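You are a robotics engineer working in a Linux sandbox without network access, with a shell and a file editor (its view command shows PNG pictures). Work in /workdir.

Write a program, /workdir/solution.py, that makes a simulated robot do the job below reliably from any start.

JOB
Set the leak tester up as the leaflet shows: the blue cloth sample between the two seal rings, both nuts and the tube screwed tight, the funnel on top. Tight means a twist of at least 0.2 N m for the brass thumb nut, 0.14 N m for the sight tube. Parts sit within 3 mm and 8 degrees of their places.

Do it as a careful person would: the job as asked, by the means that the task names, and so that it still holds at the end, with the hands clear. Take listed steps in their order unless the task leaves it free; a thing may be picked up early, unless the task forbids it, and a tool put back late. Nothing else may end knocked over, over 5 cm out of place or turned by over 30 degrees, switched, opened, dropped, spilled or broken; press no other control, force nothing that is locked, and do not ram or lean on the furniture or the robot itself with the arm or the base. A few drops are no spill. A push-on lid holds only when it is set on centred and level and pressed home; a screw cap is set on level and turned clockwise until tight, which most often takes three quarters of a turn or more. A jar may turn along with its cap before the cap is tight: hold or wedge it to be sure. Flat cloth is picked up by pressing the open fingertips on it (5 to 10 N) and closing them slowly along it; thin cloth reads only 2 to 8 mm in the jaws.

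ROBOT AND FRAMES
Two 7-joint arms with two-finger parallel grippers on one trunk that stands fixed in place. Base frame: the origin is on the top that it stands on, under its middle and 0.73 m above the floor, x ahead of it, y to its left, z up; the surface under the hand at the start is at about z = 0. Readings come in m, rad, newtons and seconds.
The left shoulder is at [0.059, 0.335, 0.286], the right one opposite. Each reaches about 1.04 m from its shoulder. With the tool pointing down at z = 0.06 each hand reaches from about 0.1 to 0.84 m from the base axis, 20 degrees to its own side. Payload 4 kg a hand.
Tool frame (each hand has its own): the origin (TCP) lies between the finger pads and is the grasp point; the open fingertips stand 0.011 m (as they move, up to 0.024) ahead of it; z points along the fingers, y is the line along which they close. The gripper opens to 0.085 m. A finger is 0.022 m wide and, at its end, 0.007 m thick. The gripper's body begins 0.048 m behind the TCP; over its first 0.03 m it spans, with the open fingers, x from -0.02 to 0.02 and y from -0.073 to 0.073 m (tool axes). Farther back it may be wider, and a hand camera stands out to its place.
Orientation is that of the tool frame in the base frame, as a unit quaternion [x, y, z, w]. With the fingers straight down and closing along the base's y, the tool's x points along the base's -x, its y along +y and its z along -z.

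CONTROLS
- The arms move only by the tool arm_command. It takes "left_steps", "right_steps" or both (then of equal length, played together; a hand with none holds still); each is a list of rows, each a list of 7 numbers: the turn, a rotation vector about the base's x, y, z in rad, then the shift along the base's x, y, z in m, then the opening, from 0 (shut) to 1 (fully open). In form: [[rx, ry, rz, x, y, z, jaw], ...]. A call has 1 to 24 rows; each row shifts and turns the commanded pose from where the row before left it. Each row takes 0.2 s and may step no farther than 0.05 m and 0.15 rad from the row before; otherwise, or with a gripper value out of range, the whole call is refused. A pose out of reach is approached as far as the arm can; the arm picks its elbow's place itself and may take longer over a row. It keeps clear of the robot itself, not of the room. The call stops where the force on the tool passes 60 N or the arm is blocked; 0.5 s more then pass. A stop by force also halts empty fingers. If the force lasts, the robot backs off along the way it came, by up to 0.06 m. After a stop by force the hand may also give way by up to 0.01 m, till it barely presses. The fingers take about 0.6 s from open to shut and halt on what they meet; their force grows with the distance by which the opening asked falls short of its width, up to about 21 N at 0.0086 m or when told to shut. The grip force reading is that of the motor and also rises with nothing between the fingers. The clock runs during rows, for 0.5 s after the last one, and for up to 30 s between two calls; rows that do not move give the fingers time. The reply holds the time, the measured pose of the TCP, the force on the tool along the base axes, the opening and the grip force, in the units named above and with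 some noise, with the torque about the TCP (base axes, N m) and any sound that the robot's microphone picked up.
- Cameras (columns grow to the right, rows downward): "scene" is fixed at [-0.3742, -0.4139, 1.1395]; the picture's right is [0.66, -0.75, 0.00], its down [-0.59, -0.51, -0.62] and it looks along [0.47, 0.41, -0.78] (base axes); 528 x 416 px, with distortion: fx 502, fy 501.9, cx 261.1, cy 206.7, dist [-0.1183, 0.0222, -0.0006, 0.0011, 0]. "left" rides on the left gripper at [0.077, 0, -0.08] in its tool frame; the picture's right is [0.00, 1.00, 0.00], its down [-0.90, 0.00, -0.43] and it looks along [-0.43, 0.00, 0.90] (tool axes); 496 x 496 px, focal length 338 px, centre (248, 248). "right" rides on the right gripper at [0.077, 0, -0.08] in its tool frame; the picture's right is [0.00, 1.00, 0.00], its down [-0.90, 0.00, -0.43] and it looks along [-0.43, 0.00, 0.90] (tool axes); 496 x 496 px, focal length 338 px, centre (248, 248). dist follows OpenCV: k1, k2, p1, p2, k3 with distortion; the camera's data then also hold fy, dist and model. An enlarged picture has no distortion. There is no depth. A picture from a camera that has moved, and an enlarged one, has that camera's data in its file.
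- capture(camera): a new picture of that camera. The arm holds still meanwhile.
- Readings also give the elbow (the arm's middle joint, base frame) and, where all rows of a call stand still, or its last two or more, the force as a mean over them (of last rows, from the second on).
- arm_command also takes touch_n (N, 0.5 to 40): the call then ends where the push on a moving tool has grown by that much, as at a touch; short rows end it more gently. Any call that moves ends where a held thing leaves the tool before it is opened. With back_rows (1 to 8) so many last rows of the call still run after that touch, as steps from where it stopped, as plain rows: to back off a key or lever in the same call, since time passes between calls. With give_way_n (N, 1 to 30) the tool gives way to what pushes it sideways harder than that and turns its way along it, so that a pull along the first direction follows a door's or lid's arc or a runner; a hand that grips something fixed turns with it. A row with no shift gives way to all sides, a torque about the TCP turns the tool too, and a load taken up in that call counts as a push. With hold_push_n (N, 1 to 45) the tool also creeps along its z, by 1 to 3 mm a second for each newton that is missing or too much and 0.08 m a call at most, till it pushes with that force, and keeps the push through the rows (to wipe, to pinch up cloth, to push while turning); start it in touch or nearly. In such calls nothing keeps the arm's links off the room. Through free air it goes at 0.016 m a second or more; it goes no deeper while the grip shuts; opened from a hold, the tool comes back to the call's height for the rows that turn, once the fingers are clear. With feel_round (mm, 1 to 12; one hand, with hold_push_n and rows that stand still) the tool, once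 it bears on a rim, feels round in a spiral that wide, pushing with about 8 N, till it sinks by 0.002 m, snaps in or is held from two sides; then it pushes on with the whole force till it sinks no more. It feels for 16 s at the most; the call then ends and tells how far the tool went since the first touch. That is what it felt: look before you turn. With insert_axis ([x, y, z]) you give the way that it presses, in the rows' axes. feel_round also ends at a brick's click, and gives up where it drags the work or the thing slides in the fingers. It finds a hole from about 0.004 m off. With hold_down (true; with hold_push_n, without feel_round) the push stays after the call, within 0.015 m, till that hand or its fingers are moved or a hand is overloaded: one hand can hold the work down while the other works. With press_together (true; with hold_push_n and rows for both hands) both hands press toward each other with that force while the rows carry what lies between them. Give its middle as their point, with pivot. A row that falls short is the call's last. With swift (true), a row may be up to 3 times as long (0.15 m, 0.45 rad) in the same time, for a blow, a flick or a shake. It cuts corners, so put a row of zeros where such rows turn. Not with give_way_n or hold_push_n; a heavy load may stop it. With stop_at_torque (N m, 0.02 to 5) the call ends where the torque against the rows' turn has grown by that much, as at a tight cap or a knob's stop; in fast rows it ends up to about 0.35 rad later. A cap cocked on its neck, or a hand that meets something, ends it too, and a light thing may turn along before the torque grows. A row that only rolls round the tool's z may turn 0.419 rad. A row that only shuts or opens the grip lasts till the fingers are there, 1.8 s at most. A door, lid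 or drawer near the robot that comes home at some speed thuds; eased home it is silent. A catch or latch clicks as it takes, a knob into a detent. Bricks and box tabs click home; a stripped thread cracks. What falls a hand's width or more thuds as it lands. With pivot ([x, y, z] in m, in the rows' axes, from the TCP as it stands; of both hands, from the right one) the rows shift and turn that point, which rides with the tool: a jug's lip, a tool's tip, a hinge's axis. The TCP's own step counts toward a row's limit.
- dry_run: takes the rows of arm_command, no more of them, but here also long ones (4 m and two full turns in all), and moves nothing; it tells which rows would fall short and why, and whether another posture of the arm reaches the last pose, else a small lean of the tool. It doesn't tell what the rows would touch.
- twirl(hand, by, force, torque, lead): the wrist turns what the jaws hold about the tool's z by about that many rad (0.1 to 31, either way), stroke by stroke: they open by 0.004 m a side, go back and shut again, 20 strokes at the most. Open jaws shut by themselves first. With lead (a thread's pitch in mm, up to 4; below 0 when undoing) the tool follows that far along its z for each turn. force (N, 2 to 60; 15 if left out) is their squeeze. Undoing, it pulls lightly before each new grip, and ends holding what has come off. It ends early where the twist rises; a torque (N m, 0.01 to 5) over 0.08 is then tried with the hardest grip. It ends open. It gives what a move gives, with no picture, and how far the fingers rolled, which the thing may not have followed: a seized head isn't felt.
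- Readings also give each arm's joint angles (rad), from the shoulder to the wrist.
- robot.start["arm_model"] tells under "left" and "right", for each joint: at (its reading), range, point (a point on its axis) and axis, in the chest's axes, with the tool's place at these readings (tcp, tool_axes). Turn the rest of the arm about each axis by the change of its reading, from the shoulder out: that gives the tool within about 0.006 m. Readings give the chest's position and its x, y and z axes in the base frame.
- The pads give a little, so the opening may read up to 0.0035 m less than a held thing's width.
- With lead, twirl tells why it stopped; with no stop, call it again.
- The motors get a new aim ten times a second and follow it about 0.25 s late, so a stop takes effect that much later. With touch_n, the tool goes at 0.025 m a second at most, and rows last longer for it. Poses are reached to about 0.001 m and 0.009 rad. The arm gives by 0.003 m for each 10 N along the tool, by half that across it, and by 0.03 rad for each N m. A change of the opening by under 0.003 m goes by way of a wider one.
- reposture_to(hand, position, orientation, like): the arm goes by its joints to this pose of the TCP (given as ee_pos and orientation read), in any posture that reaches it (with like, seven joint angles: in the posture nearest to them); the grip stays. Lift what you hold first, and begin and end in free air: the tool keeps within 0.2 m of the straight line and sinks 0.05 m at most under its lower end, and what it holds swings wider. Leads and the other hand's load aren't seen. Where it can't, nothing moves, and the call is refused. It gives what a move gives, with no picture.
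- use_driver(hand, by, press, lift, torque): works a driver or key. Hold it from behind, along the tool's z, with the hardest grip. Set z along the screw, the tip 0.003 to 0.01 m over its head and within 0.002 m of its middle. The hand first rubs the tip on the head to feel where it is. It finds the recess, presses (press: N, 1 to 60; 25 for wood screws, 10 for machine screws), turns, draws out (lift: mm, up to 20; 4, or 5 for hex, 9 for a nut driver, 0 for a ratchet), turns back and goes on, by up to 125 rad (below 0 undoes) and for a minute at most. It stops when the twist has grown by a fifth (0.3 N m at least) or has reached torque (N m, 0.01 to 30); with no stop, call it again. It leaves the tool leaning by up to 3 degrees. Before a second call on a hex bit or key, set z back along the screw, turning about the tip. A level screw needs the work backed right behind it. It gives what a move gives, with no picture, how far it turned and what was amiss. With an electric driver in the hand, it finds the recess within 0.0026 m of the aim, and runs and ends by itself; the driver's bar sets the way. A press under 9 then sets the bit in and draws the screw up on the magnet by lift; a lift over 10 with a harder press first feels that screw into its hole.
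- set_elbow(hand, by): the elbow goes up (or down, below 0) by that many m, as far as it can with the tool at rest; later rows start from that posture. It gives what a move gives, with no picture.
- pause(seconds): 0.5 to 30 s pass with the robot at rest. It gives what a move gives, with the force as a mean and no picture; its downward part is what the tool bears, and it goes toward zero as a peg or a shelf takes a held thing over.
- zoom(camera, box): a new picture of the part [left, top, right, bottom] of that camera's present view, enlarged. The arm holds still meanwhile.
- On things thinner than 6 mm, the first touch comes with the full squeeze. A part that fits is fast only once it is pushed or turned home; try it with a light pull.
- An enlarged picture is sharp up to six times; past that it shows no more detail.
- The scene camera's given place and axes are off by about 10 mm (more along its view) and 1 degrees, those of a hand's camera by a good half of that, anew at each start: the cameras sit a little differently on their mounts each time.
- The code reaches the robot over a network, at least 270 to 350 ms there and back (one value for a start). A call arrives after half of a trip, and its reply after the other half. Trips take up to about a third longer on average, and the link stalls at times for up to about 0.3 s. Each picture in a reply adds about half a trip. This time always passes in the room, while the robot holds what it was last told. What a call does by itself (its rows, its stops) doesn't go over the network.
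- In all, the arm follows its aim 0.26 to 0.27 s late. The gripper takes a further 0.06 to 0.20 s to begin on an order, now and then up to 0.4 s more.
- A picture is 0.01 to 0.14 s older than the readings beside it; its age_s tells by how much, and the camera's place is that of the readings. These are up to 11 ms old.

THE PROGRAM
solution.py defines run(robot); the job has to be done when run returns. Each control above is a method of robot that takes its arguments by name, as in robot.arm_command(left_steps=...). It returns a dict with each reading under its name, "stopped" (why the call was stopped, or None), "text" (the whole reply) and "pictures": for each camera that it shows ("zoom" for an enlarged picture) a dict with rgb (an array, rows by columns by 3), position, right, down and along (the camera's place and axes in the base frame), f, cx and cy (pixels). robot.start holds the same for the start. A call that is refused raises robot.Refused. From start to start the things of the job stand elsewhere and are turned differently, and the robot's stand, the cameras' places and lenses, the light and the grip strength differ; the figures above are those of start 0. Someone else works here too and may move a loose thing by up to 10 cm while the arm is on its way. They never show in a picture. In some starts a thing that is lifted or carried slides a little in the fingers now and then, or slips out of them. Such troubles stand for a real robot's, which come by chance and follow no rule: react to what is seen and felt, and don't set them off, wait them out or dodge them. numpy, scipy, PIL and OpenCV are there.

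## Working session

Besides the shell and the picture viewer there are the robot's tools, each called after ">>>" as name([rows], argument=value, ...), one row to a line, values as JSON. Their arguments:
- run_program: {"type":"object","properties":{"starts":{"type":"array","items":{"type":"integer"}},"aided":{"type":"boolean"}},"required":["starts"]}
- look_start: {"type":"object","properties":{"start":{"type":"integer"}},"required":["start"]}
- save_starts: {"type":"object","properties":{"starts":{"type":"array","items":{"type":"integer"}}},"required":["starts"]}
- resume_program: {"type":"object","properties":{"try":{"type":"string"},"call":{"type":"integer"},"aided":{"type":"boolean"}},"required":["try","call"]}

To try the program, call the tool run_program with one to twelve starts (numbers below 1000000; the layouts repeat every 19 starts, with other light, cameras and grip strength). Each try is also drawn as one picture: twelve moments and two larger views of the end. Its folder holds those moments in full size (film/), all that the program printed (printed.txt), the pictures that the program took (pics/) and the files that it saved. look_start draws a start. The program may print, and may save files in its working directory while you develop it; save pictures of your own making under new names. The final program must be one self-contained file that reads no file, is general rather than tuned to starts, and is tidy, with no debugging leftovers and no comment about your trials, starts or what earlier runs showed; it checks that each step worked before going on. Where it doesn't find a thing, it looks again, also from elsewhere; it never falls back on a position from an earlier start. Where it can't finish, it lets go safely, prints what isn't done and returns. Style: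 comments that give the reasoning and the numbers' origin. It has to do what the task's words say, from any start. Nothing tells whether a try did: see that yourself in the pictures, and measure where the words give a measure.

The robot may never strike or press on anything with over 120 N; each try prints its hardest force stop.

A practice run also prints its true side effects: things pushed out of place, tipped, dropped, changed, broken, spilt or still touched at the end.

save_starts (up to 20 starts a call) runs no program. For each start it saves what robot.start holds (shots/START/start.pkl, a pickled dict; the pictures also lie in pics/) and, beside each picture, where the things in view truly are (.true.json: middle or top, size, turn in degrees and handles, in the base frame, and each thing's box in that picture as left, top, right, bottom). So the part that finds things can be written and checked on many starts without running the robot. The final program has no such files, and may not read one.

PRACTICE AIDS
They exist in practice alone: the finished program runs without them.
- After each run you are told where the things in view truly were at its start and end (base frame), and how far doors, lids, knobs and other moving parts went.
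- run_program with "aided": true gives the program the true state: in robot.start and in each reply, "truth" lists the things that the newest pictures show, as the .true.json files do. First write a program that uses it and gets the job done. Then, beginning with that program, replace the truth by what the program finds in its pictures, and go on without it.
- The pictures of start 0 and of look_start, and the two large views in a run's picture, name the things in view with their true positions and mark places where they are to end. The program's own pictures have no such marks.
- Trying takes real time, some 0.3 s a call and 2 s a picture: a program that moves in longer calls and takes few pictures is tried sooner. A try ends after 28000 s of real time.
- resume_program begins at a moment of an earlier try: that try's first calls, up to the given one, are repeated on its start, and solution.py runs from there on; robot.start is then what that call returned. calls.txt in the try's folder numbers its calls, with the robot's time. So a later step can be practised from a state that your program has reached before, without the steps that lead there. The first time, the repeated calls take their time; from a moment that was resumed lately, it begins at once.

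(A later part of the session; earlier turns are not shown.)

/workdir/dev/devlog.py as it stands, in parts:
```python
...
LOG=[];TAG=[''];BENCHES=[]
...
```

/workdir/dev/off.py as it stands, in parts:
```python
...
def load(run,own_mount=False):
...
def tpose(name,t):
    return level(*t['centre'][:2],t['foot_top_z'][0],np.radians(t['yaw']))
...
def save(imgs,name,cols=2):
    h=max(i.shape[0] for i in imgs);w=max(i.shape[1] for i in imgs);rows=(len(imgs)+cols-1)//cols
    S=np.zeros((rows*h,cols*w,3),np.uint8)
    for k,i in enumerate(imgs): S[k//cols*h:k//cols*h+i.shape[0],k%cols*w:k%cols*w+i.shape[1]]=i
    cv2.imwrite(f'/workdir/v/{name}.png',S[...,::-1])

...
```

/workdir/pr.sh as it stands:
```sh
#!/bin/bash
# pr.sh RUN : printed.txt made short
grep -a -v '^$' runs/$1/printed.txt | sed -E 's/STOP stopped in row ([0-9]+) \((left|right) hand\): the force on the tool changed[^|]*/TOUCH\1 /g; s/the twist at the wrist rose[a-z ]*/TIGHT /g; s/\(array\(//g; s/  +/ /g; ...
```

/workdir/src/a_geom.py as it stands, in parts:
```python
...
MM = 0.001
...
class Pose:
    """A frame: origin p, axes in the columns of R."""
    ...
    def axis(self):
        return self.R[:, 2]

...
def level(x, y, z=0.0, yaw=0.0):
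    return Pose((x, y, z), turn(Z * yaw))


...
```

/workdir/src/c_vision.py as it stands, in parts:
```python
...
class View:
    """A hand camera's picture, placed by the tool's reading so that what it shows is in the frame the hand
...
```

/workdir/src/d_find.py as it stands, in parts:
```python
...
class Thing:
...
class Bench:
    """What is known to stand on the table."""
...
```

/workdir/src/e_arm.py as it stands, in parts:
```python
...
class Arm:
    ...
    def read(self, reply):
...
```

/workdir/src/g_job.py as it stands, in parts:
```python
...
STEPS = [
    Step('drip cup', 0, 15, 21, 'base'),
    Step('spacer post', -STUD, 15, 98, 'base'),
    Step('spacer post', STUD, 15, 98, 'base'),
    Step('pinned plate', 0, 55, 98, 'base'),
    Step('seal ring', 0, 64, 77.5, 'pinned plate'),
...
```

>>> run_program(starts=[2,9,17,6,10,18], aided=true)

```text
start 2: the program ran to its end; ended at 2508 s after 1223 calls; force stops 0; side effects: none; picture: runs/024_start2/film.png
truly, at the start (base frame, m): tester base middle [0.258, 0.151, 0.049], turned 46.0 degrees; drip cup middle [0.425, 0.483, 0.013], turned 86.0 degrees; spacer post middle [0.148, 0.306, 0.02], turned -164.0 degrees; spacer post middle [0.41, 0.125, 0.02], turned -141.0 degrees; pinned plate middle [0.324, 0.361, 0.011], turned 90.0 degrees; seal ring middle [0.16, -0.059, 0.019], turned -60.0 degrees; seal ring middle [0.23, -0.18, 0.019], turned -60.0 degrees; sample hoop middle [0.195, -0.119, 0.019], turned -60.0 degrees; socket plate middle [0.553, 0.551, 0.011], turned -142.0 degrees; funnel middle [0.282, -0.122, 0.034], turned -60.0 degrees; brass thumb nut middle [0.42, 0.242, 0.007], turned -9.0 degrees; brass thumb nut middle [0.428, 0.384, 0.007], turned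 -46.0 degrees; sight tube middle [0.215, -0.029, 0.078], turned 139.0 degrees; tester leaflet middle [0.569, 0.18, 0.133], turned -90.0 degrees; parts board middle [0.227, -0.101, 0.014], turned -60.0 degrees
truly, at the end (base frame, m): tester base middle [0.258, 0.151, 0.049], turned 46.0 degrees; spacer post middle [0.216, 0.108, 0.035], turned -169.0 degrees; pinned plate middle [0.259, 0.151, 0.066], turned 46.0 degrees; seal ring middle [0.258, 0.151, 0.067], turned -46.0 degrees; seal ring middle [0.26, 0.15, 0.078], turned -25.0 degrees; sample hoop middle [0.273, 0.15, 0.077], turned 116.0 degrees; socket plate middle [0.553, 0.551, 0.011], turned -142.0 degrees; funnel middle [0.282, -0.122, 0.034], turned -60.0 degrees; brass thumb nut middle [0.42, 0.242, 0.007], turned -9.0 degrees; brass thumb nut middle [0.428, 0.384, 0.007], turned -46.0 degrees; sight tube middle [0.215, -0.029, 0.078], turned 139.0 degrees
                                                                                                                                                                                                                                                                                                                                                                                                                                                                                                                                                                                                                                                                                                                                                                                                                                                                                                                                                                                                                                                                                                                                                                                                                                                                                                                                                                                                                                                                                                               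                                                                                                                                                                                                                                                                                                                                                                                                                                      fitted 6 tight 0 322 right hand finds no way to [0.18 0.25 0.09]; 327 right hand finds no way to [0.1  0.08 0.09]; 330 right hand finds no way to [0.1  0.18 0.09]; 332 right hand finds no way to [0.12 0.05 0.09]; 569 SLIP; seal ring@([-3, -44, 20], 169); 934 seal ring had fallen onto base; seal ring@([-1, -57, 17], 138); 1030 SLIP; seal ring@([-23, -22, 67], 0); 1126 SLIP; seal ring@([-23, -22, 67], 0); 1274 SLIP; sample hoop@([-88, -61, 15], 159); 1381 SLIP; sample hoop@([-8, -73, 13], 31); 1505 SLIP; seal ring@([-1, -49, 18], 180); 1866 SLIP; seal ring@([16, -47, 18], 180); 1995 SLIP; seal ring@([1, -2, 78], 162)

start 9: the program ran to its end; ended at 2516 s after 1268 calls; force stops 0; side effects: none; picture: runs/024_start9/film.png
truly, at the start (base frame, m): tester base middle [0.219, 0.086, 0.049], turned 160.0 degrees; spacer post middle [0.282, 0.2, 0.02], turned -23.0 degrees; spacer post middle [0.246, 0.262, 0.02], turned 128.0 degrees; pinned plate middle [0.276, 0.393, 0.011], turned -112.0 degrees; seal ring middle [0.298, -0.098, 0.019], turned -99.0 degrees; seal ring middle [0.277, -0.236, 0.019], turned -99.0 degrees; sample hoop middle [0.287, -0.167, 0.019], turned -99.0 degrees; socket plate middle [0.434, 0.409, 0.011], turned -72.0 degrees; funnel middle [0.354, -0.223, 0.034], turned -99.0 degrees; brass thumb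 nut middle [0.384, 0.183, 0.007], turned -39.0 degrees; brass thumb nut middle [0.339, 0.246, 0.007], turned -176.0 degrees; sight tube middle [0.326, 0.014, 0.015], turned 173.0 degrees; tester leaflet middle [0.526, 0.005, 0.133], turned -90.0 degrees; parts board middle [0.324, -0.172, 0.014], turned -99.0 degrees
truly, at the end (base frame, m): tester base middle [0.219, 0.086, 0.049], turned 160.0 degrees; drip cup middle [0.219, 0.087, 0.028], turned 17.0 degrees; spacer post middle [0.162, 0.107, 0.035], turned 4.0 degrees; spacer post middle [0.275, 0.066, 0.035], turned 107.0 degrees; pinned plate middle [0.219, 0.086, 0.066], turned 160.0 degrees; seal ring middle [0.219, 0.087, 0.067], turned -76.0 degrees; seal ring middle [0.219, 0.086, 0.077], turned 32.0 degrees; sample hoop middle [0.22, 0.086, 0.072], turned -133.0 degrees; socket plate middle [0.434, 0.409, 0.011], turned -72.0 degrees; funnel middle [0.353, -0.223, 0.034], turned -99.0 degrees; brass thumb nut middle [0.384, 0.183, 0.007], turned -39.0 degrees; brass thumb nut middle [0.339, 0.246, 0.007], turned -176.0 degrees; sight tube middle [0.325, 0.014, 0.015], turned 173.0 degrees; parts board middle [0.323, -0.172, 0.014], turned -99.0 degrees; tester leaflet middle [0.526, 0.005, 0.133], turned -90.0 degrees
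                                                                                                                                                                                                                                                                                                                                                                                                                                                                                                                                                                                                                                                                                                                                                                                                                                                                                                                                                                                                                                                                                                                                                                                                                                                                                                                                                                                                                                                                                                                                                                                                                                                                                                                                                                               fitted 7 tight 0 423 SLIP; seal ring@([-24, 47, 18], 180); 519 SLIP; seal ring@([7, -71, 11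], 24); 766 SLIP; seal ring@([-24, 58, 16], 140); 1172 fingers were held up on their way to seal ring; seal ring@([-24, 58, 16], 141); 1298 SLIP; sample hoop@([-27, 40, 27], 26); 1366 no hand can take sample hoop where it lies; sample hoop@([-27, 43, 27], 27); 1619 sample hoop had fallen onto base; sample hoop@([-26, 57, 17], 28); 1674 fingers are empty; sample hoop@([-36, 58, 16], 25); 1738 SLIP; sample hoop@([-12, 14, 78], 25); 1858 seal ring is not where it was; seal ring@([-19, 76, 3], 180); 1923 SLIP; seal ring@([-8, 51, 18], 0); 2046 SLIP; seal ring@([-16, 64, 13], 151); 2134 SLIP; seal ring@([-7, 36, 31], 142); 2433 seal ring had fallen onto base; seal ring@([-7, 87, 3], 0); enough

start 17: the program ran to its end; ended at 1249 s after 693 calls; force stops 0; side effects: none; picture: runs/024_start17/film.png
truly, at the start (base frame, m): tester base middle [0.244, 0.035, 0.049], turned 90.0 degrees; drip cup middle [0.49, 0.418, 0.013], turned -149.0 degrees; spacer post middle [0.344, -0.048, 0.02], turned 121.0 degrees; spacer post middle [0.205, 0.287, 0.02], turned -130.0 degrees; pinned plate middle [0.33, 0.465, 0.011], turned 114.0 degrees; seal ring middle [0.312, -0.213, 0.019], turned -111.0 degrees; seal ring middle [0.261, -0.343, 0.019], turned -111.0 degrees; sample hoop middle [0.287, -0.278, 0.019], turned -111.0 degrees; socket plate middle [0.36, 0.224, 0.011], turned -169.0 degrees; funnel middle [0.339, -0.347, 0.034], turned -111.0 degrees; brass thumb nut middle [0.385, 0.086, 0.007], turned 36.0 degrees; brass thumb nut middle [0.454, 0.343, 0.007], turned 20.0 degrees; sight tube middle [0.372, -0.263, 0.078], turned -111.0 degrees; tester leaflet middle [0.621, 0.047, 0.133], turned -90.0 degrees; parts board middle [0.321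, -0.291, 0.014], turned -111.0 degrees
truly, at the end (base frame, m): tester base middle [0.244, 0.035, 0.049], turned 90.0 degrees; pinned plate middle [0.244, 0.035, 0.066], turned -90.0 degrees; seal ring middle [0.243, 0.033, 0.067], turned -102.0 degrees; seal ring middle [0.245, 0.035, 0.077], turned -146.0 degrees; sample hoop middle [0.244, 0.036, 0.072], turned -65.0 degrees; socket plate middle [0.36, 0.224, 0.011], turned -169.0 degrees; funnel middle [0.339, -0.347, 0.034], turned -111.0 degrees; brass thumb nut middle [0.385, 0.086, 0.007], turned 36.0 degrees; brass thumb nut middle [0.454, 0.343, 0.007], turned 20.0 degrees; sight tube middle [0.372, -0.263, 0.078], turned -111.0 degrees; parts board middle [0.32, -0.292, 0.014], turned -111.0 degrees; tester leaflet middle [0.621, 0.047, 0.133], turned -90.0 degrees
                                                                                                                                                                                                                                                                                                                                                                                                                                                                                                                                                                                                                                                                                                                                                                                                                                                                                                                                                                                                                                                                                                                                                                                                                                                                                                                                                                                                                                                                                                                                                                                                               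                                                                                                                                                                                                                                                                                                                                                                                                                                                                                                                                                                      fitted 7 tight 0 201 fingers are empty; drip cup@([-1, 0, 28], 0); 520 SLIP; seal ring@([0, 0, 67], 0); 590 SLIP; seal ring@([0, -1, 67], 0); 664 SLIP; seal ring@([0, -1, 67], 0); 787 SLIP; sample hoop@([-147, -33, 3], 0); 856 SLIP; sample hoop@([-30, -9, 74], 23); 976 SLIP; seal ring@([-35, -12, 74], 21); 1071 SLIP; seal ring@([-26, -3, 77], 29); 1136 SLIP; seal ring@([-22, -4, 78], 33); enough

start 6: the program ran to its end; ended at 2401 s after 1260 calls; force stops 0; side effects: lt nut1 is still touched; picture: runs/024_start6/film.png
truly, at the start (base frame, m): tester base middle [0.197, 0.167, 0.049], turned -73.0 degrees; drip cup middle [0.275, 0.348, 0.013], turned 48.0 degrees; spacer post middle [0.355, 0.089, 0.02], turned 26.0 degrees; spacer post middle [0.344, 0.231, 0.02], turned 23.0 degrees; pinned plate middle [0.221, 0.496, 0.011], turned -115.0 degrees; seal ring middle [0.202, -0.082, 0.019], turned -82.0 degrees; seal ring middle [0.223, -0.221, 0.019], turned -82.0 degrees; sample hoop middle [0.212, -0.152, 0.019], turned -82.0 degrees; socket plate middle [0.068, 0.541, 0.011], turned -85.0 degrees; funnel middle [0.295, -0.229, 0.03], turned -162.0 degrees; brass thumb nut middle [0.354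, 0.291, 0.007], turned -89.0 degrees; brass thumb nut middle [0.37, 0.348, 0.007], turned -100.0 degrees; sight tube middle [0.321, 0.048, 0.015], turned -178.0 degrees; tester leaflet middle [0.519, 0.13, 0.133], turned -90.0 degrees; parts board middle [0.249, -0.146, 0.014], turned -82.0 degrees
truly, at the end (base frame, m): tester base middle [0.196, 0.167, 0.049], turned -73.0 degrees; drip cup middle [0.196, 0.167, 0.028], turned 49.0 degrees; spacer post middle [0.213, 0.109, 0.035], turned 25.0 degrees; pinned plate middle [0.196, 0.167, 0.066], turned -73.0 degrees; seal ring middle [0.197, 0.167, 0.076], turned 92.0 degrees; sample hoop middle [0.196, 0.167, 0.071], turned 1.0 degrees; socket plate middle [0.197, 0.166, 0.089], turned 107.0 degrees; funnel middle [0.295, -0.229, 0.03], turned -162.0 degrees; brass thumb nut middle [0.321, 0.469, 0.007], turned -38.0 degrees; brass thumb nut middle [0.214, 0.109, 0.101], turned 128.0 degrees; sight tube middle [0.326, 0.049, 0.015], turned -178.0 degrees; parts board middle [0.249, -0.147, 0.014], turned -82.0 degrees; tester leaflet middle [0.519, 0.13, 0.133], turned -90.0 degrees
                                                                                                                                                                                                                                                                                                                                                                                                                                                                                                                                                                                                                                                                                                                                                                                                                                                                                                                                                                                                                                                                                                                                                                                                                                                                                  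                                                                        fitted 8 tight 0 863 SLIP; socket plate@([-2, -119, 11], 180); 1063 SLIP; socket plate@([10, -96, 11], 0); 1116 fingers were held up on their way to socket plate; socket plate@([10, -96, 11], 0); 1176 fingers were held up on their way to socket plate; socket plate@([10, -96, 11], 0); 1234 fingers were held up on their way to socket plate; socket plate@([10, -96, 11], 0); 1300 fingers were held up on their way to socket plate; socket plate@([10, -96, 11], 0); 1355 fingers were held up on their way to socket plate; socket plate@([10, -96, 11], 0); 1421 fingers were held up on their way to socket plate; socket plate@([10, -96, 11], 0); 1477 fingers were held up on their way to socket plate; socket plate@([10, -96, 11], 0); 1539 fingers were held up on their way to socket plate; socket plate@([10, -96, 11], 0); 1596 fingers were held up on their way to socket plate; socket plate@([10, -96, 11], 0); 1738 seal ring has left its place; seal ring@([-36, 4, 72], 15); 1930 SLIP; thumb nut@([-48, -12, 95], 0); 1994 SLIP; thumb nut@([-57, -13, 97], 21); 2061 SLIP; thumb nut@([-58, -16, 94], 21); 2134 SLIP; thumb nut@([-64, -39, 22], 180); 2290 SLIP; thumb nut@([251, -210, 7], 0); enough

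start 10: the program ran to its end; ended at 2641 s after 1270 calls; force stops 0; side effects: none; picture: runs/024_start10/film.png
truly, at the start (base frame, m): tester base middle [0.349, 0.223, 0.049], turned 76.0 degrees; drip cup middle [0.474, 0.18, 0.013], turned -71.0 degrees; spacer post middle [0.447, 0.505, 0.02], turned 54.0 degrees; spacer post middle [0.205, 0.182, 0.02], turned -153.0 degrees; pinned plate middle [0.178, 0.473, 0.011], turned 44.0 degrees; seal ring middle [0.233, -0.046, 0.019], turned -85.0 degrees; seal ring middle [0.246, -0.185, 0.019], turned -85.0 degrees; sample hoop middle [0.239, -0.116, 0.019], turned -85.0 degrees; socket plate middle [0.301, 0.644, 0.011], turned 23.0 degrees; funnel middle [0.315, -0.187, 0.031], turned -161.0 degrees; brass thumb nut middle [0.375, 0.479, 0.007], turned -166.0 degrees; brass thumb nut middle [0.494, 0.486, 0.007], turned -17.0 degrees; sight tube middle [0.233, 0.078, 0.015], turned -173.0 degrees; parts board middle [0.276, -0.112, 0.014], turned -85.0 degrees; tester leaflet middle [0.619, 0.23, 0.133], turned -90.0 degrees
truly, at the end (base frame, m): tester base middle [0.349, 0.223, 0.049], turned 76.0 degrees; pinned plate middle [0.349, 0.224, 0.066], turned -104.0 degrees; sample hoop middle [0.349, 0.225, 0.071], turned -54.0 degrees; socket plate middle [0.349, 0.224, 0.089], turned 76.0 degrees; funnel middle [0.315, -0.187, 0.031], turned -161.0 degrees; brass thumb nut middle [0.376, 0.481, 0.007], turned -167.0 degrees; brass thumb nut middle [0.494, 0.486, 0.007], turned -17.0 degrees; sight tube middle [0.207, 0.262, 0.015], turned 76.0 degrees; black elastic spool middle [0.33, -0.835, 0.026], turned -90.0 degrees; white elastic spool middle [0.425, -0.835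, 0.026], turned -90.0 degrees
                                                                                                                                                                                                                                                                                                                                                                                                                                                                                                                                                                                                                                                                                                                                                                                                                                                                                                                                                                                                                                                                                                                                                                                                                                                                                  fitted 8 tight 0 650 fingers are empty; socket plate@([434, 130, 11], 180); 846 sight tube is not where it was; sight tube@([-95, 98, 15], 90); 925 right hand finds no way to [0.19 0.18 0.16]; 977 SLIP; sight tube@([238, 86, 15], 90); 1289 SLIP; sight tube@([196, 416, 15], 90); 1533 right hand finds no way to [-0.05  0.48  0.08]; sight tube@([196, 416, 15], 90); 1823 SLIP; sight tube@([2, 147, 15], 90); 1884 right hand finds no way to [0.23 0.22 0.08]; sight tube@([2, 147, 15], 90); 1952 right hand finds no way to [0.23 0.22 0.08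]; sight tube@([2, 147, 15], 90); 2025 right hand finds no way to [0.23 0.22 0.08]; sight tube@([2, 147, 15], 90); 2098 right hand finds no way to [0.23 0.22 0.08]; sight tube@([2, 147, 15], 90); 2176 right hand finds no way to [0.23 0.22 0.08]; sight tube@([2, 147, 15], 90); 2250 right hand finds no way to [0.23 0.22 0.08]; sight tube@([2, 147, 15], 90); 2327 right hand finds no way to [0.23 0.22 0.08]; sight tube@([2, 147, 15], 90); 2401 right hand finds no way to [0.23 0.22 0.08]; sight tube@([2, 147, 15], 90); 2474 right hand finds no way to [0.23 0.22 0.08]; sight tube@([2, 147, 15], 90); 2549 right hand finds no way to [0.23 0.22 0.08]; sight tube@([2, 147, 15], 90); 2623 right hand finds no way to [0.23 0.22 0.08]

start 18: the program ran to its end; ended at 1692 s after 848 calls; force stops 0; side effects: none; picture: runs/024_start18/film.png
truly, at the start (base frame, m): tester base middle [0.28, 0.117, 0.049], turned -108.0 degrees; drip cup middle [0.439, 0.008, 0.013], turned -145.0 degrees; spacer post middle [0.334, 0.34, 0.02], turned 126.0 degrees; spacer post middle [0.432, 0.282, 0.02], turned 3.0 degrees; pinned plate middle [0.191, 0.333, 0.011], turned 100.0 degrees; seal ring middle [0.257, -0.058, 0.019], turned -101.0 degrees; seal ring middle [0.231, -0.196, 0.019], turned -101.0 degrees; sample hoop middle [0.244, -0.127, 0.019], turned -101.0 degrees; socket plate middle [0.439, 0.49, 0.011], turned -175.0 degrees; funnel middle [0.309, -0.185, 0.034], turned -101.0 degrees; brass thumb nut middle [0.433, 0.149, 0.007], turned 90.0 degrees; brass thumb nut middle [0.365, 0.256, 0.007], turned -83.0 degrees; sight tube middle [0.33, -0.062, 0.078], turned -121.0 degrees; tester leaflet middle [0.617, 0.125, 0.133], turned -92.0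 degrees; parts board middle [0.28, -0.134, 0.014], turned -101.0 degrees
truly, at the end (base frame, m): tester base middle [0.28, 0.117, 0.049], turned -108.0 degrees; drip cup middle [0.28, 0.117, 0.028], turned -157.0 degrees; spacer post middle [0.262, 0.06, 0.035], turned 65.0 degrees; spacer post middle [0.299, 0.174, 0.035], turned -3.0 degrees; pinned plate middle [0.243, 0.129, 0.041], turned 72.0 degrees; seal ring middle [0.257, -0.058, 0.019], turned -101.0 degrees; seal ring middle [0.231, -0.196, 0.019], turned -101.0 degrees; sample hoop middle [0.244, -0.127, 0.019], turned -101.0 degrees; socket plate middle [0.439, 0.49, 0.011], turned -175.0 degrees; funnel middle [0.309, -0.185, 0.034], turned -101.0 degrees; brass thumb nut middle [0.433, 0.149, 0.007], turned 90.0 degrees; brass thumb nut middle [0.365, 0.256, 0.007], turned -83.0 degrees; sight tube middle [0.33, -0.062, 0.078], turned -121.0 degrees
                                                                                                                                                                                                                                                                                                                                                                                                                                                                                                                                                                                                                                                                                                                                                                                                                                                                                                                                                                                                                                                                                                                                                                                                                                                                                                                                                                                                                                                                                                                   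                                                                                                                                                                                                                                                                                                                                                                                                                                                                                                                                                                                                                                                                                                                 fitted 3 tight 0 194 SLIP; drip cup@([-7, -17, 34], 0); 265 SLIP; drip cup@([-5, -14, 34], 0); 391 SLIP; spacer post@([-31, -25, 35], 0); 626 SLIP; spacer post@([-43, -134, 9], 90); 856 SLIP; spacer post@([10, 48, 24], 91); 999 SLIP; spacer post@([134, 5, 9], 90); 1227 SLIP; pinned plate@([-6, 76, 20], 19); 1306 SLIP; pinned plate@([-1, 39, 41], 36)
```

```bash
cd /workdir
./pr.sh 024_start18 | tail -4 | cut -c1-2500; echo; echo =======; ./pr.sh 024_start2 | tail -5 | cut -c1-1800; ls -la runs/024_*/log.pkl
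```

```text
SLIP pinned plate d 52 [0. 18. 122.] | pinned plate: SLIP
examined [0.242 0.13 0.045] [0.242 0.13 0.045] [0.02 -0.03 1.] 0.0 | examined [0.178 0.09 0.075] [0.175 0.107 0.074] [-0.9 0.29 -0.32] 0.27 | WARY 14 | WARY 9 | examined [0.203 -0.575 0.075] [0.192 -0.589 0.068] [0. -0.97 -0.26] 0.51 | WARY 8 | examined [0.169 -0.586 0.075] [0.168 -0.591 0.072] [-0. -0.96 -0.26] 0.31 | examined [0.439 0.489 0.019] [0.439 0.489 0.019] [0. -0. 1.] 0.0 | WARY 8 | examined [0.517 -0.03 0.075] [0.528 -0.014 0.078] [-0.97 0.21 0.15] 0.2 | TRUE pinned plate@([-1, 39, 41], 36) | Stopped: the pinned plate is nowhere to be seen
Not done: fit the pinned plate, fit the seal ring, fit the sample hoop, fit the seal ring, fit the socket plate, fit the thumb nut, fit the thumb nut, fit the sight tube, fit the funnel, tighten the thumb nut, tighten the thumb nut, tighten the sight tube
 fitted 3 tight 0 194 SLIP; drip cup@([-7, -17, 34], 0); 265 SLIP; drip cup@([-5, -14, 34], 0); 391 SLIP; spacer post@([-31, -25, 35], 0); 626 SLIP; spacer post@([-43, -134, 9], 90); 856 SLIP; spacer post@([10, 48, 24], 91); 999 SLIP; spacer post@([134, 5, 9], 90); 1227 SLIP; pinned plate@([-6, 76, 20], 19); 1306 SLIP; pinned plate@([-1, 39, 41], 36)

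=======
1960 seal ring left cost 0.3 lean 0.0 | found [6.8 -4.7 0.] z 0.0 [0. -0. 1.] 0.87 | gap 44.0 [-0.1 -0.3 1.3] [0.2 -0.3 0.3] | 
SLIP seal ring d 20 [1. -1. 118.] | seal ring: SLIP
examined [0.26 0.15 0.077] [0.26 0.15 0.077] [-0.31 0. 0.95] 0.0 | examined [0.281 0.152 0.117] [0.269 0.146 0.107] [-0.39 0.02 0.92] 0.31 | WARY 3 | unwind [0.1 -0.1 -1. 1.9 -0.1 1.3 0.2] [0.9 -0.1 -0.3 1.9 -0. 1.3 0.] | WARY 16 | examined [0.26 0.134 0.105] [0.266 0.149 0.094] [-0.38 0.07 0.92] 0.39 | examined [0.244 0.075 0.016] [0.244 0.075 0.016] [-0.49 0.51 0.71] 0.0 | WARY 14 | WARY 15 | WARY 15 | examined [0.515 -0.529 0.003] [0.515 -0.529 0.003] [0. -0. 1.] 0.0 | tester [-0.5 -0.3] -0.001 0.59 | STRANDED 0.27 [-32., 59., 32.]), array([0.71, -0.7 , -0.03])) | unwind [0.7 -0.5 1.2 1.9 0.5 1.4 0.4] [-1.1 -0. -0.1 1.9 -0. 1.3 1.] | WARY 10 | unwind [0.7 0.7 -1. 1.2 0.5 1.5 0.8] [1.3 0.5 0.1 1.2 -0. 1.4 1.2] | examined [0.259 0.135 0.106] [0.263 0.15 0.1] [0.14 -0.2 0.97] 0.33 | examined [0.614 0.363 0.117] [0.614 0.363 0.117] [-0.04 -0.76 0.65] 0.0 | examined [0.619 0.348 0.083] [0.619 0.348 0.083] [-0.11 -0.76 0.65] 0.0 | TRUE seal ring@([1, -2, 78], 162) | Stopped: the seal ring is nowhere to be seen
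Not done: fit the seal ring, fit the socket plate, fit the thumb nut, fit the thumb nut, fit the sight tube, fit the funnel, tighten the thumb nut, tighten the thumb nut, tighten the sight tube
 fitted 6 tight 0 322 right hand finds no way to [0.18 0.25 0.09]; 327 right hand finds no way to [0.1 0.08 0.09]; 330 right hand finds no way to [0.1 0.18 0.09]; 332 right hand finds no way to [0.12 0.05 0.09]; 569 SLIP; seal ring@([-3, -44, 20], 169); 934 seal ring had fallen onto base; seal ring@([-1, -57, 17], 138); 1030 SLIP; seal ring@([-23, -22, 67], 0); 1126 SLIP; seal ring@([-23, -22, 67], 0); 1274 SLIP; sample hoop@([-88, -61, 15], 159); 1381 SLIP; sample hoop@([-8, -73, 13], 31); 1505 SLIP; seal ring@([-1, -49, 18], 180); 1866 SLIP; seal ring@([16, -47, 18], 180); 1995 SLIP; seal ring@([1, -2, 78], 162)
-rw-r--r-- 1 agent agent  78435742 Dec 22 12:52 runs/024_start10/log.pkl
-rw-r--r-- 1 agent agent  43430645 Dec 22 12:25 runs/024_start17/log.pkl
-rw-r--r-- 1 agent agent  59854482 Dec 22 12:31 runs/024_start18/log.pkl
-rw-r--r-- 1 agent agent  89034044 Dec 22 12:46 runs/024_start2/log.pkl
-rw-r--r-- 1 agent agent  87412370 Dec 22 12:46 runs/024_start6/log.pkl
-rw-r--r-- 1 agent agent 102161937 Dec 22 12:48 runs/024_start9/log.pkl
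```

```bash
cd /workdir; ./pr.sh 024_start10 | grep -a -n 'sight tube' | cut -c1-700 | head -24; echo ======; ./pr.sh 024_start6 | grep -a 'socket plate' | cut -c1-420 | head -40
```

```text
1:find leaflet [[0.596, 0.226, 0.135]), 0.5, 1.1)] | unwind [1.9 -0.4 1.3 1.6 0.3 1.6 2.5] [0.4 0. 0.2 1.6 0. 1.5 3.] | find base [[0.348, 0.221, 0.051]), 1.0, 1.04)] | calib left 8 [-2.1 -1.4 7.3 -8.1 4.7 -4.2] 0.83 | calib right 7 [0.5 1.8 -6.8 0.7 -0.7 2.5] 0.81 | unwind [0.2 -0.1 -0.9 1.9 -0.1 1.3 0.1] [1. -0.1 -0.2 1.9 -0. 1.3 0.] | find parts board [[0.275, -0.112, 0.014]), 1.0, 1.08)] | find pinned plate [[0.178, 0.473, 0.01]), 1.0, 1.0)] | find socket plate [[0.301, 0.644, 0.01]), 1.0, 1.04)] | find funnel [[0.315, -0.188, 0.03]), 1.0, 1.29)] | find sample hoop [[0.239, -0.116, 0.019]), 1.0, 1.19)] | find seal ring [[0.233, -0.045, 0.019]), 1.0, 1.02), [0.246, -0.185, 0.019]), 1.0, 0
15:826 sight tube right relay cost 6.7 lean -0.9 | found [2.5 8. 0.] z 15.0 [-0.1 1. 0.] 0.12 | sight tube: the sight tube is not where it was
16:examined [0.23 0.157 0.015] [0.23 0.157 0.015] [-0.1 0.99 0.] 0.88 | TRUE sight tube@([-95, 98, 15], 90) | 
17:882 sight tube right relay cost 6.5 lean -1.1 | found [0.2 -0.6 0.] z 15.0 [-0.1 1. 0.] 0.5 | gap 30.0 [0.1 -0.3 -0.5] [0.3 -0.7 0.5] | DRY (row 7: the arm would meet the other arm; short by 0.004 m and 0.035 rad| DRY (row 4: joint 6 at its end (1 is at the shoulder); short by 0.004 m and 0.0 rad| DRY (row 4: joint 6 at its end (1 is at the shoulder); short by 0.007 m and 0.017 rad; another po | DRY (row 4: joint 6 at its end (1 is at the shoulder); short by 0.007 m and 0.017 rad; another postu | DRY (row 4: joint 6 at its end (1 is at the shoulder); short by 0.008 m and 0.017 rad; another | DRY (row 4: joint 6 at its end (1 is at the shoulder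); short by 0.008 m and 0.017 rad| sight tube:
19:947 sight tube right cost 0.0 lean 0.0 | found [-1.1 -0.4 0.] z 0.0 [-0. -0. 1.] 0.71 | gap 29.6 [0.3 -0.5 -0.5] [-0.1 -0.1 -0.1] | 
20:SLIP sight tube d 46 [-0. 0. 120.] | sight tube: SLIP
21:examined [0.35 0.224 0.158] [0.359 0.22 0.15] [0.2 -0.07 0.98] 0.48 | examined [0.353 0.302 0.03] [0.356 0.306 0.03] [0.97 -0.25 0.] 0.44 | WARY 3 | unwind [-0.4 -0.1 -1. 1.9 -0.2 1. 0.2] [0.4 -0.1 -0.3 2. -0. 1. 0.] | WARY 16 | examined [0.324 0.475 0.015] [0.324 0.476 0.015] [0.88 -0.48 0.] 0.86 | TRUE sight tube@([238, 86, 15], 90) | 
22:1200 sight tube left relay cost 7.3 lean -0.8 | found [-0.5 -0.3 0.] z 15.0 [0.88 -0.48 0.] 0.63 | gap 28.8 [0.9 1. 0.1] [0.8 -0.3 5.] | hold [1.1 -0.3 0.6] 0.36 | press 0.3 [0.3 -0.6 3.1] | 
23:1264 sight tube left cost 0.0 lean 0.0 | found [-0.5 1.3 0.] z 0.0 [0. -0. 1.] 0.7 | gap 28.7 [-0.1 0.3 0.4] [-0.4 -0.3 0.4] | 
24:SLIP sight tube d 33 [-1. -2. 120.] | sight tube: SLIP
25:examined [0.348 0.225 0.15] [0.363 0.217 0.154] [0.2 -0.07 0.98] 0.5 | examined [0.396 0.237 0.03] [0.398 0.236 0.032] [-0.09 -0.59 0.8] 0.57 | WARY 3 | WARY 16 | unwind [0. -0.1 0.9 1.9 0.1 1.3 0.9] [-1.1 -0. -0.1 1.9 0. 1.3 1.] | examined [-0.006 0.516 0.015] [-0.005 0.516 0.015] [-0.72 -0.69 0.] 1.05 | TRUE sight tube@([196, 416, 15], 90) | 
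26:1511 sight tube right relay cost 5.8 lean 0.6 | DRY (row 16: the arm would meet the other arm; short by 0.022 m and 0.017 rad| DRY (row 16: the arm would meet the other arm; short by 0.037 m and 0.035 rad| DRY (row 16: the arm would meet the other arm; short by 0.082 m and 0.105 rad| DRY (row 16: the arm would meet the other arm; short by 0.101 m and 0.122 rad| DRY (row 16: the arm would meet the other arm; short by 0.086 m and 0.105 rad| DRY (row 16: the arm would meet the other arm; short by 0.059 m and 0.052 rad| DRY (row 15: the arm would meet the other arm; short by 0.009 m and 0.017 rad| DRY (row 15: the arm would meet the other arm; short by 0.005 m and 0.0 rad| DRY (row 16: the ar
27:WARY 3 | unwind [0.1 -0.1 -1. 1.9 -0.1 1.3 0.1] [0.9 -0.1 -0.2 1.9 -0. 1.3 0.] | unwind [0.1 -0.1 -0.9 1.9 -0.1 1.3 0.2] [1. -0.1 -0.2 1.9 -0. 1.3 0.] | WARY 16 | unwind [0. -0.1 0.9 1.9 0.1 1.3 0.9] [-1.2 -0. -0.2 1.9 -0. 1.3 1.] | examined [-0.006 0.516 0.015] [-0.005 0.516 0.015] [-0.72 -0.69 0.] 1.02 | TRUE sight tube@([196, 416, 15], 90) | 
28:1679 sight tube left relay cost 5.8 lean 0.6 | WARY 4 | found [-0.3 -0.3 0.] z 15.0 [-0.72 -0.69 0.] 0.59 | gap 29.2 [0.3 0.3 -0.4] [-0.3 0.1 -0.5] | hold [-0.2 0.1 -0.] 0.47 | slid [-4.7 -0.1 -0.1] 0.01 0.62 | press 1.7 [-0.3 -0.6 3.2] | 
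29:1773 sight tube right cost 0.3 lean 0.0 | unwind [-0. -0.1 0.9 1.9 0.1 1.3 0.9] [-1.1 -0. -0. 1.9 0. 1.3 1.] | found [-3.9 2.5 0.] z 0.0 [-0. -0. 1.] 0.73 | gap 30.0 [-0.8 0. 0.3] [-0.2 -0.4 0.] | 
30:SLIP sight tube d 64 [1. 27. 119.] | sight tube: SLIP
31:examined [0.207 0.262 0.015] [0.207 0.262 0.015] [-0.97 0.24 0.] 1.03 | TRUE sight tube@([2, 147, 15], 90) | 
32:1858 sight tube right relay cost 9.2 lean 0.8 narrow | DRY (row 14: the arm would meet the robot's body; short by 0.004 m and 0.035 rad| DRY (row 1: the arm would meet the robot's body; short by 0.018 m and 0.0 rad| DRY (row 6: the arm would meet the robot's body; short by 0.019 m and 0.0 rad| DRY (row 5: the arm would meet the robot's body; short by 0.012 m and 0.0 rad| DRY (row 10: the arm would meet the robot's body; short by 0.019 m and 0.0 rad| DRY (row 12: the arm would meet the robot's body; short by 0.02 m and 0.0 rad| DRY (row 14: the arm would meet the robot's body; short by 0.017 m and 0.0 rad| sight tube: the right hand finds no way to [0.23 0.22 0.08]
33:examined [0.206 0.262 0.015] [0.207 0.262 0.015] [-0.97 0.25 0.] 1.0 | TRUE sight tube@([2, 147, 15], 90) | 
34:1928 sight tube right relay cost 9.2 lean 0.8 narrow | DRY (row 1: the arm would meet the robot's body; short by 0.023 m and 0.0 rad| DRY (row 6: the arm would meet the robot's body; short by 0.03 m and 0.0 rad| DRY (row 5: the arm would meet the robot's body; short by 0.012 m and 0.0 rad| DRY (row 10: the arm would meet the robot's body; short by 0.028 m and 0.0 rad| DRY (row 12: the arm would meet the robot's body; short by 0.03 m and 0.0 rad| DRY (row 14: the arm would meet the robot's body; short by 0.029 m and 0.0 rad| sight tube: the right hand finds no way to [0.23 0.22 0.08]
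35:examined [0.207 0.262 0.015] [0.207 0.262 0.015] [-0.97 0.25 0.] 1.06 | TRUE sight tube@([2, 147, 15], 90) | 
36:1995 sight tube right relay cost 9.2 lean 0.8 narrow | DRY (row 14: the arm would meet the robot's body; short by 0.005 m and 0.035 rad| DRY (row 14: the arm would meet the robot's body; short by 0.011 m and 0.07 rad| DRY (row 16: the arm would meet the robot's body; short by 0.01 m and 0.0 rad| DRY (row 16: the arm would meet the robot's body; short by 0.008 m and 0.0 rad| DRY (row 17: the arm would meet the robot's body; short by 0.009 m and 0.0 rad| DRY (row 17: the arm would meet the robot's body; short by 0.008 m and 0.0 rad| DRY (row 4: the arm would meet the robot's body; short by 0.019 m and 0.0 rad| DRY (row 4: the arm would meet the robot's body; short by 0.02 m and 0.0 rad| DRY
37:examined [0.207 0.262 0.015] [0.207 0.262 0.015] [-0.97 0.24 0.] 1.03 | TRUE sight tube@([2, 147, 15], 90) | 
38:2067 sight tube right relay cost 9.2 lean 0.8 narrow | DRY (row 14: the arm would meet the robot's body; short by 0.004 m and 0.035 rad| DRY (row 14: the arm would meet the robot's body; short by 0.012 m and 0.087 rad| DRY (row 16: the arm would meet the robot's body; short by 0.018 m and 0.0 rad| DRY (row 16: the arm would meet the robot's body; short by 0.015 m and 0.0 rad| DRY (row 17: the arm would meet the robot's body; short by 0.018 m and 0.0 rad| DRY (row 17: the arm would meet the robot's body; short by 0.02 m and 0.0 rad| DRY (row 3: the arm would meet the robot's body; short by 0.006 m and 0.0 rad| DRY (row 4: the arm would meet the robot's body; short by 0.024 m and 0.0 rad| D
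======
find leaflet [[0.497, 0.129, 0.135]), 0.5, 1.15)] | find base [[0.195, 0.169, 0.051]), 1.0, 1.1)] | unwind [-0.8 -0.2 -1.6 1.9 -0.2 1.3 -0.4] [0.7 0. -0.4 1.9 0. 1.2 -0.7] | calib left 8 [9. -1.2 -4.8 2.4 -8.3 -1.1] 0.88 | calib right 7 [5.6 -0.3 3.6 -1. -9.2 -0.2] 0.86 | find parts board [[0.249, -0.147, 0.014]), 1.0, 1.19)] | find pinned plate [[0.22 , 0.496, 0.01]), 1.0, 1.04)] | find socket plate [[0.068, 0.54 , 
751 socket plate left relay cost 3.9 lean 0.4 | found [-0.2 0. 0.] z 0.0 [0. 0. 1.] 0.69 | gap 56.0 [0.4 -0.6 0.3] [-0.3 -0.1 -0.2] | hold [0. 0.3 0.6] 0.6 | press 1.0 [-0.1 -0.3 4.2] | 
813 socket plate right cost 0.9 lean 0.0 | found [0.5 -0.5 0.] z 0.0 [0. 0. 1.] 0.74 | gap 56.0 [0.3 -0.5 -0.3] [-0.5 0.2 -0.4] | tester [-0.3 0.1] 0.004 0.75 | seated [-0.1 -0.1] 0.82 | 
SLIP socket plate d 32 [-0. -1. 118.] | socket plate: SLIP
examined [0.311 0.2 0.022] [0.31 0.2 0.01] [-0. -0. -1.] 0.96 | TRUE socket plate@([-2, -119, 11], 180) | 
905 socket plate left relay cost 14.5 lean -2.6 narrow | found [0.8 -0. 1.3] z 21.8 [0. -0. -1.] 0.7 | gap 56.0 [0.1 0. -0.2] [-0.4 0. -0.1] | hold [0.4 0.4 0.] 0.85 | press 75.2 [0.7 0.4 3.] | 
952 socket plate left relay cost 6.2 lean 0.7 | found [-0.2 -1.6 0.] z 75.0 [0. -1. 0.] 0.7 | gap 56.0 [0.5 0.1 0.3] [-0.1 -0.2 0.1] | hold [-0.1 0.4 0.] 0.74 | press 1.3 [0.6 0.2 2.7] | 
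1013 socket plate right cost 0.7 lean 0.0 | found [-0.2 -1.1 0.] z 0.0 [-0. 0. 1.] 0.75 | gap 56.0 [1. 0.7 0.6] [-0.4 -0.7 -0.4] | tester [-0. -0.9] 0.001 0.52 | seated [-1. -0.8] 0.23 | 
SLIP socket plate d 10 [5. 24. 138.] | socket plate: SLIP
examined [0.285 0.204 0.01] [0.285 0.204 0.01] [0. 0. 1.] 0.97 | TRUE socket plate@([10, -96, 11], 0) | 
1094 socket plate right cost 12.7 lean 0.0 narrow | found [0.3 0. 0.] z 0.0 [-0. 0. 1.] 0.75 | TOUCH4 | socket plate: the fingers were held up on their way to the socket plate
examined [0.285 0.204 0.01] [0.285 0.204 0.01] [-0. 0. 1.] 0.95 | TRUE socket plate@([10, -96, 11], 0) | 
1151 socket plate right cost 13.5 lean 0.0 narrow | found [0.2 0.2 0.] z 0.0 [-0. -0. 1.] 0.74 | TOUCH4 | socket plate: the fingers were held up on their way to the socket plate
examined [0.285 0.204 0.01] [0.285 0.204 0.01] [0. 0. 1.] 0.92 | TRUE socket plate@([10, -96, 11], 0) | 
1212 socket plate right cost 13.5 lean 0.0 narrow | found [-0.8 0.2 0.] z 0.0 [-0. 0. 1.] 0.73 | TOUCH4 | socket plate: the fingers were held up on their way to the socket plate
examined [0.285 0.204 0.01] [0.285 0.204 0.01] [-0. -0. 1.] 0.93 | TRUE socket plate@([10, -96, 11], 0) | 
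1275 socket plate right cost 14.3 lean 0.0 narrow | found [0.5 0.1 0.] z 0.0 [-0. -0. 1.] 0.74 | TOUCH4 | socket plate: the fingers were held up on their way to the socket plate
examined [0.285 0.204 0.01] [0.285 0.204 0.01] [-0. 0. 1.] 0.92 | TRUE socket plate@([10, -96, 11], 0) | 
1333 socket plate right cost 14.3 lean 0.0 narrow | found [-0.6 0.3 0.] z 0.0 [-0. 0. 1.] 0.74 | TOUCH4 | socket plate: the fingers were held up on their way to the socket plate
examined [0.285 0.204 0.01] [0.285 0.204 0.01] [-0. 0. 1.] 0.91 | TRUE socket plate@([10, -96, 11], 0) | 
1396 socket plate right cost 15.1 lean 0.0 narrow | found [0.1 0. 0.] z 0.0 [-0. -0. 1.] 0.74 | TOUCH4 | socket plate: the fingers were held up on their way to the socket plate
examined [0.285 0.204 0.01] [0.285 0.204 0.01] [0. -0. 1.] 0.94 | TRUE socket plate@([10, -96, 11], 0) | 
1455 socket plate right cost 15.1 lean 0.0 narrow | found [-0.7 0.1 0.] z 0.0 [0. 0. 1.] 0.74 | TOUCH4 | socket plate: the fingers were held up on their way to the socket plate
examined [0.285 0.204 0.01] [0.285 0.204 0.01] [-0. -0. 1.] 0.94 | TRUE socket plate@([10, -96, 11], 0) | 
1516 socket plate right cost 15.9 lean 0.0 narrow | found [0.4 -0.2 0.] z 0.0 [0. 0. 1.] 0.76 | TOUCH4 | socket plate: the fingers were held up on their way to the socket plate
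examined [0.285 0.204 0.01] [0.285 0.204 0.01] [0. 0. 1.] 0.95 | TRUE socket plate@([10, -96, 11], 0) | 
1574 socket plate right cost 15.9 lean 0.0 narrow | found [-0.6 0.3 0.] z 0.0 [0. -0. 1.] 0.75 | TOUCH3 | socket plate: the fingers were held up on their way to the socket plate
examined [0.285 0.204 0.01] [0.285 0.204 0.01] [0. -0. 1.] 0.96 | TRUE socket plate@([10, -96, 11], 0) | 
1636 socket plate right relay cost 16.5 lean 0.0 narrow | found [0.2 0. 0.] z 0.0 [0. 0. 1.] 0.72 | gap 56.1 [-0.4 0. -0.4] [0.4 -0.6 1.] | hold [-0.8 -0.6 -0.4] 0.69 | press 0.3 [0. -0.7 3.8] | 
1687 socket plate right cost 0.2 lean 0.0 | found [-0.3 -0.2 0.] z 0.0 [-0. -0. 1.] 0.75 | gap 56.1 [0.1 0.3 0.4] [0.6 -0.4 0.2] | tester [-0.8 0.7] -0.003 0.59 | seated [-0.1 0.] 0.31 | tester [0.3 0.3] -0.008 0.61 | seated [0.8 -0.2] 0.31 | tester [-0.5 -0.4] 0.010 0.53 | seated [-0.7 -0.2] 0.25 | hold [0.1 -0.5 0.3] 0.7 | press -0.1 [0. 0.2 2.4] | socket plate: the seal ring has left its place
1849 socket plate right cost 0.2 lean 0.0 | found [0.2 0.4 0.] z 0.0 [-0. -0. 1.] 0.7 | gap 56.1 [-0.6 -0.2 0.1] [-0.5 0.2 0.6] | tester [-0.3 0.2] -0.001 0.74 | seated [0. -0.2] 0.81 | hold [0.1 -0.6 0.2] 0.7 | press 79.2 [-0.5 -1.4 4.1] | seated [0.8 -0.1] 0.8 | 
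 fitted 8 tight 0 863 SLIP; socket plate@([-2, -119, 11], 180); 1063 SLIP; socket plate@([10, -96, 11], 0); 1116 fingers were held up on their way to socket plate; socket plate@([10, -96, 11], 0); 1176 fingers were held up on their way to socket plate; socket plate@([10, -96, 11], 0); 1234 fingers were held up on their way to socket plate; socket plate@([10, -96, 11], 0); 1300 fingers were held up on their way to soc
```

```bash
cd /workdir; cat > dev/ld.py <<'E'
exec(open('/workdir/dev/off.py').read())
for f in('e_arm','f_plan','g_job'): exec(compile(open(f'/workdir/src/{f}.py').read(),f,'exec'))
def dev(*a):pass
class Log:
    def __init__(s,run):
        s.LOG,s.TR,*s.B=pickle.load(open(f'/workdir/runs/{run}/log.pkl','rb'));s.B=s.B[0] if s.B else []
    def __getitem__(s,i):
        i%=len(s.LOG);l=s.LOG[i];p=dict(l['picture']);p['rgb']=cv2.imdecode(p['rgb'],1)
        v=View(p,Pose(*l['pose']),l['gap'],l['mount'].copy());v.tag=l['tag'];v.side=l['side'];v.i=i;v.tool=Pose(*l['pose']);return v
    def tags(s):
        o=[]
        for k,g in itertools.groupby(enumerate(s.LOG),key=lambda e:e[1]['tag']):
            g=list(g);o.append('%d-%d %s'%(g[0][0],g[-1][0],k))
        return '; '.join(o)
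    def truth(s,i,j): return [t for k,ts in s.TR if i<=k<=j for t in ts]
def bench_of(known):
    b=Bench([])
    for n,p,R,f in known:
        t=Thing(n,Pose(p,R));t.fitted=f;b.things.append(t)
    return b
def true_tester(L,i,j,n):
    t=[t for t in L.truth(i,j) if t['name']=='tester base'][-1];base=tpose('base',t);b=Bench([]);b.things.append(Thing('base',base))
    for s in STEPS[:n]:
        th=Thing(s.name,base*level(s.x*MM,0,s.seat*MM));th.fitted=True;b.things.append(th)
    return b
def tl(th): return round(np.degrees(np.arccos(np.clip(th.pose.axis[2],-1,1))))
E
cat > dev/q11.py <<'E'
exec(open('/workdir/dev/ld.py').read())
ims=[]
for r in('024_start18','024_start2'):
    L=Log(r);print(L.tags()[-500:])
    i=max(k for k,l in enumerate(L.LOG) if l['tag'].startswith(('pick','place')))
    print(i);ims+=[L[i+k].rgb for k in(4,6,8)]
save(ims,'q11',3)
E
OMP_NUM_THREADS=1 python3 dev/q11.py; ./pr.sh 024_start2 | sed -n 2,9p | cut -c1-900
```

```text
place spacer post; 100-101 pick spacer post; 102-102 place spacer post; 103-104 pick spacer post; 105-118 seek; 119-120 pick spacer post; 121-121 place spacer post; 122-123 pick spacer post; 124-131 seek; 132-133 pick spacer post; 134-134 place spacer post; 135-136 pick spacer post; 137-137 place spacer post; 138-139 pick spacer post; 140-141 place spacer post; 142-143 pick pinned plate; 144-144 place pinned plate; 145-152 seek; 153-154 pick pinned plate; 155-155 place pinned plate; 156-215 seek
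155
7 pick seal ring; 128-141 seek; 142-143 pick seal ring; 144-145 place seal ring; 146-147 pick sample hoop; 148-155 seek; 156-157 pick sample hoop; 158-158 place sample hoop; 159-160 pick sample hoop; 161-168 seek; 169-170 pick sample hoop; 171-172 place sample hoop; 173-174 pick seal ring; 175-218 seek; 219-220 pick seal ring; 221-221 place seal ring; 222-223 pick seal ring; 224-231 seek; 232-233 pick seal ring; 234-234 place seal ring; 235-236 pick seal ring; 237-280 seek; 281-313 stranded 2251
236
151 drip cup left cost 0.5 lean 0.0 | found [0. 0.2 0.] z 0.0 [0. -0. 1.] 0.79 | gap 40.8 [0.7 0.9 -0.] [-0.3 0.1 0.1] | hold [0.5 0.4 0.1] 0.67 | tester [0.5 0.4] 0.003 0.96 | press 15.4 [-0.4 0.2 5.5] | seated [-0.4 -0.6] 0.75 | 
210 spacer post left cost 0.3 lean 0.0 | found [-0.3 0.9 -0.7] z -0.7 [0.01 -0.01 1.] 0.67 | gap 17.7 [0.1 -0.6 0.3] [0.4 -0.3 0.4] | hold [-0.3 0.3 0.2] 0.68 | tester [0.2 -0.1] -0.003 0.85 | press 14.4 [0.1 -0.3 3.] | seated [0.1 -0.4] 0.95 | 
272 spacer post right relay cost 3.3 lean 0.3 | unwind [0.3 -0.2 1.1 2. 0.1 1.3 0.8] [-1.2 -0. -0.2 1.9 -0. 1.2 1.] | found [0.1 0.6 0.] z 0.0 [0. -0. 1.] 0.61 | gap 17.9 [0.1 -0.9 0.2] [-1.1 0.5 -0.1] | DRY (row 14: joint 6 at its end (1 is at the shoulder); short by 0.003 m and 0.052 rad| DRY (row 14: joint 6 at its end (1 is at the shoulder); short by 0.004 m and 0.07 rad| DRY (row 14: joint 6 at its end (1 is at the shoulder); short by 0.003 m and 0.052 rad| spacer post: the right hand finds no way to [0.18 0.25 0.09]
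spacer post: the right hand finds no way to [0.1 0.08 0.09]
spacer post: the right hand finds no way to [0.1 0.18 0.09]
spacer post: the right hand finds no way to [0.12 0.05 0.09]
hold [-0.6 -0.2 0.2] 0.81 | press 0.0 [-0.8 -0.2 1.9] | 
351 spacer post right cost 0.1 lean 0.0 | found [0.3 0.4 0.] z 0.0 [0. -0. 1.] 0.68 | gap 17.9 [-0.8 0.9 0.6] [-0.2 -0.6 0.1] | hold [0. -0.3 0.1] 0.74 | tester [-0.2 -0.2] 0.001 0.89 | press 14.9 [0. -1.8 4.2] | seated [0.1 0.4] 0.91 | 
```

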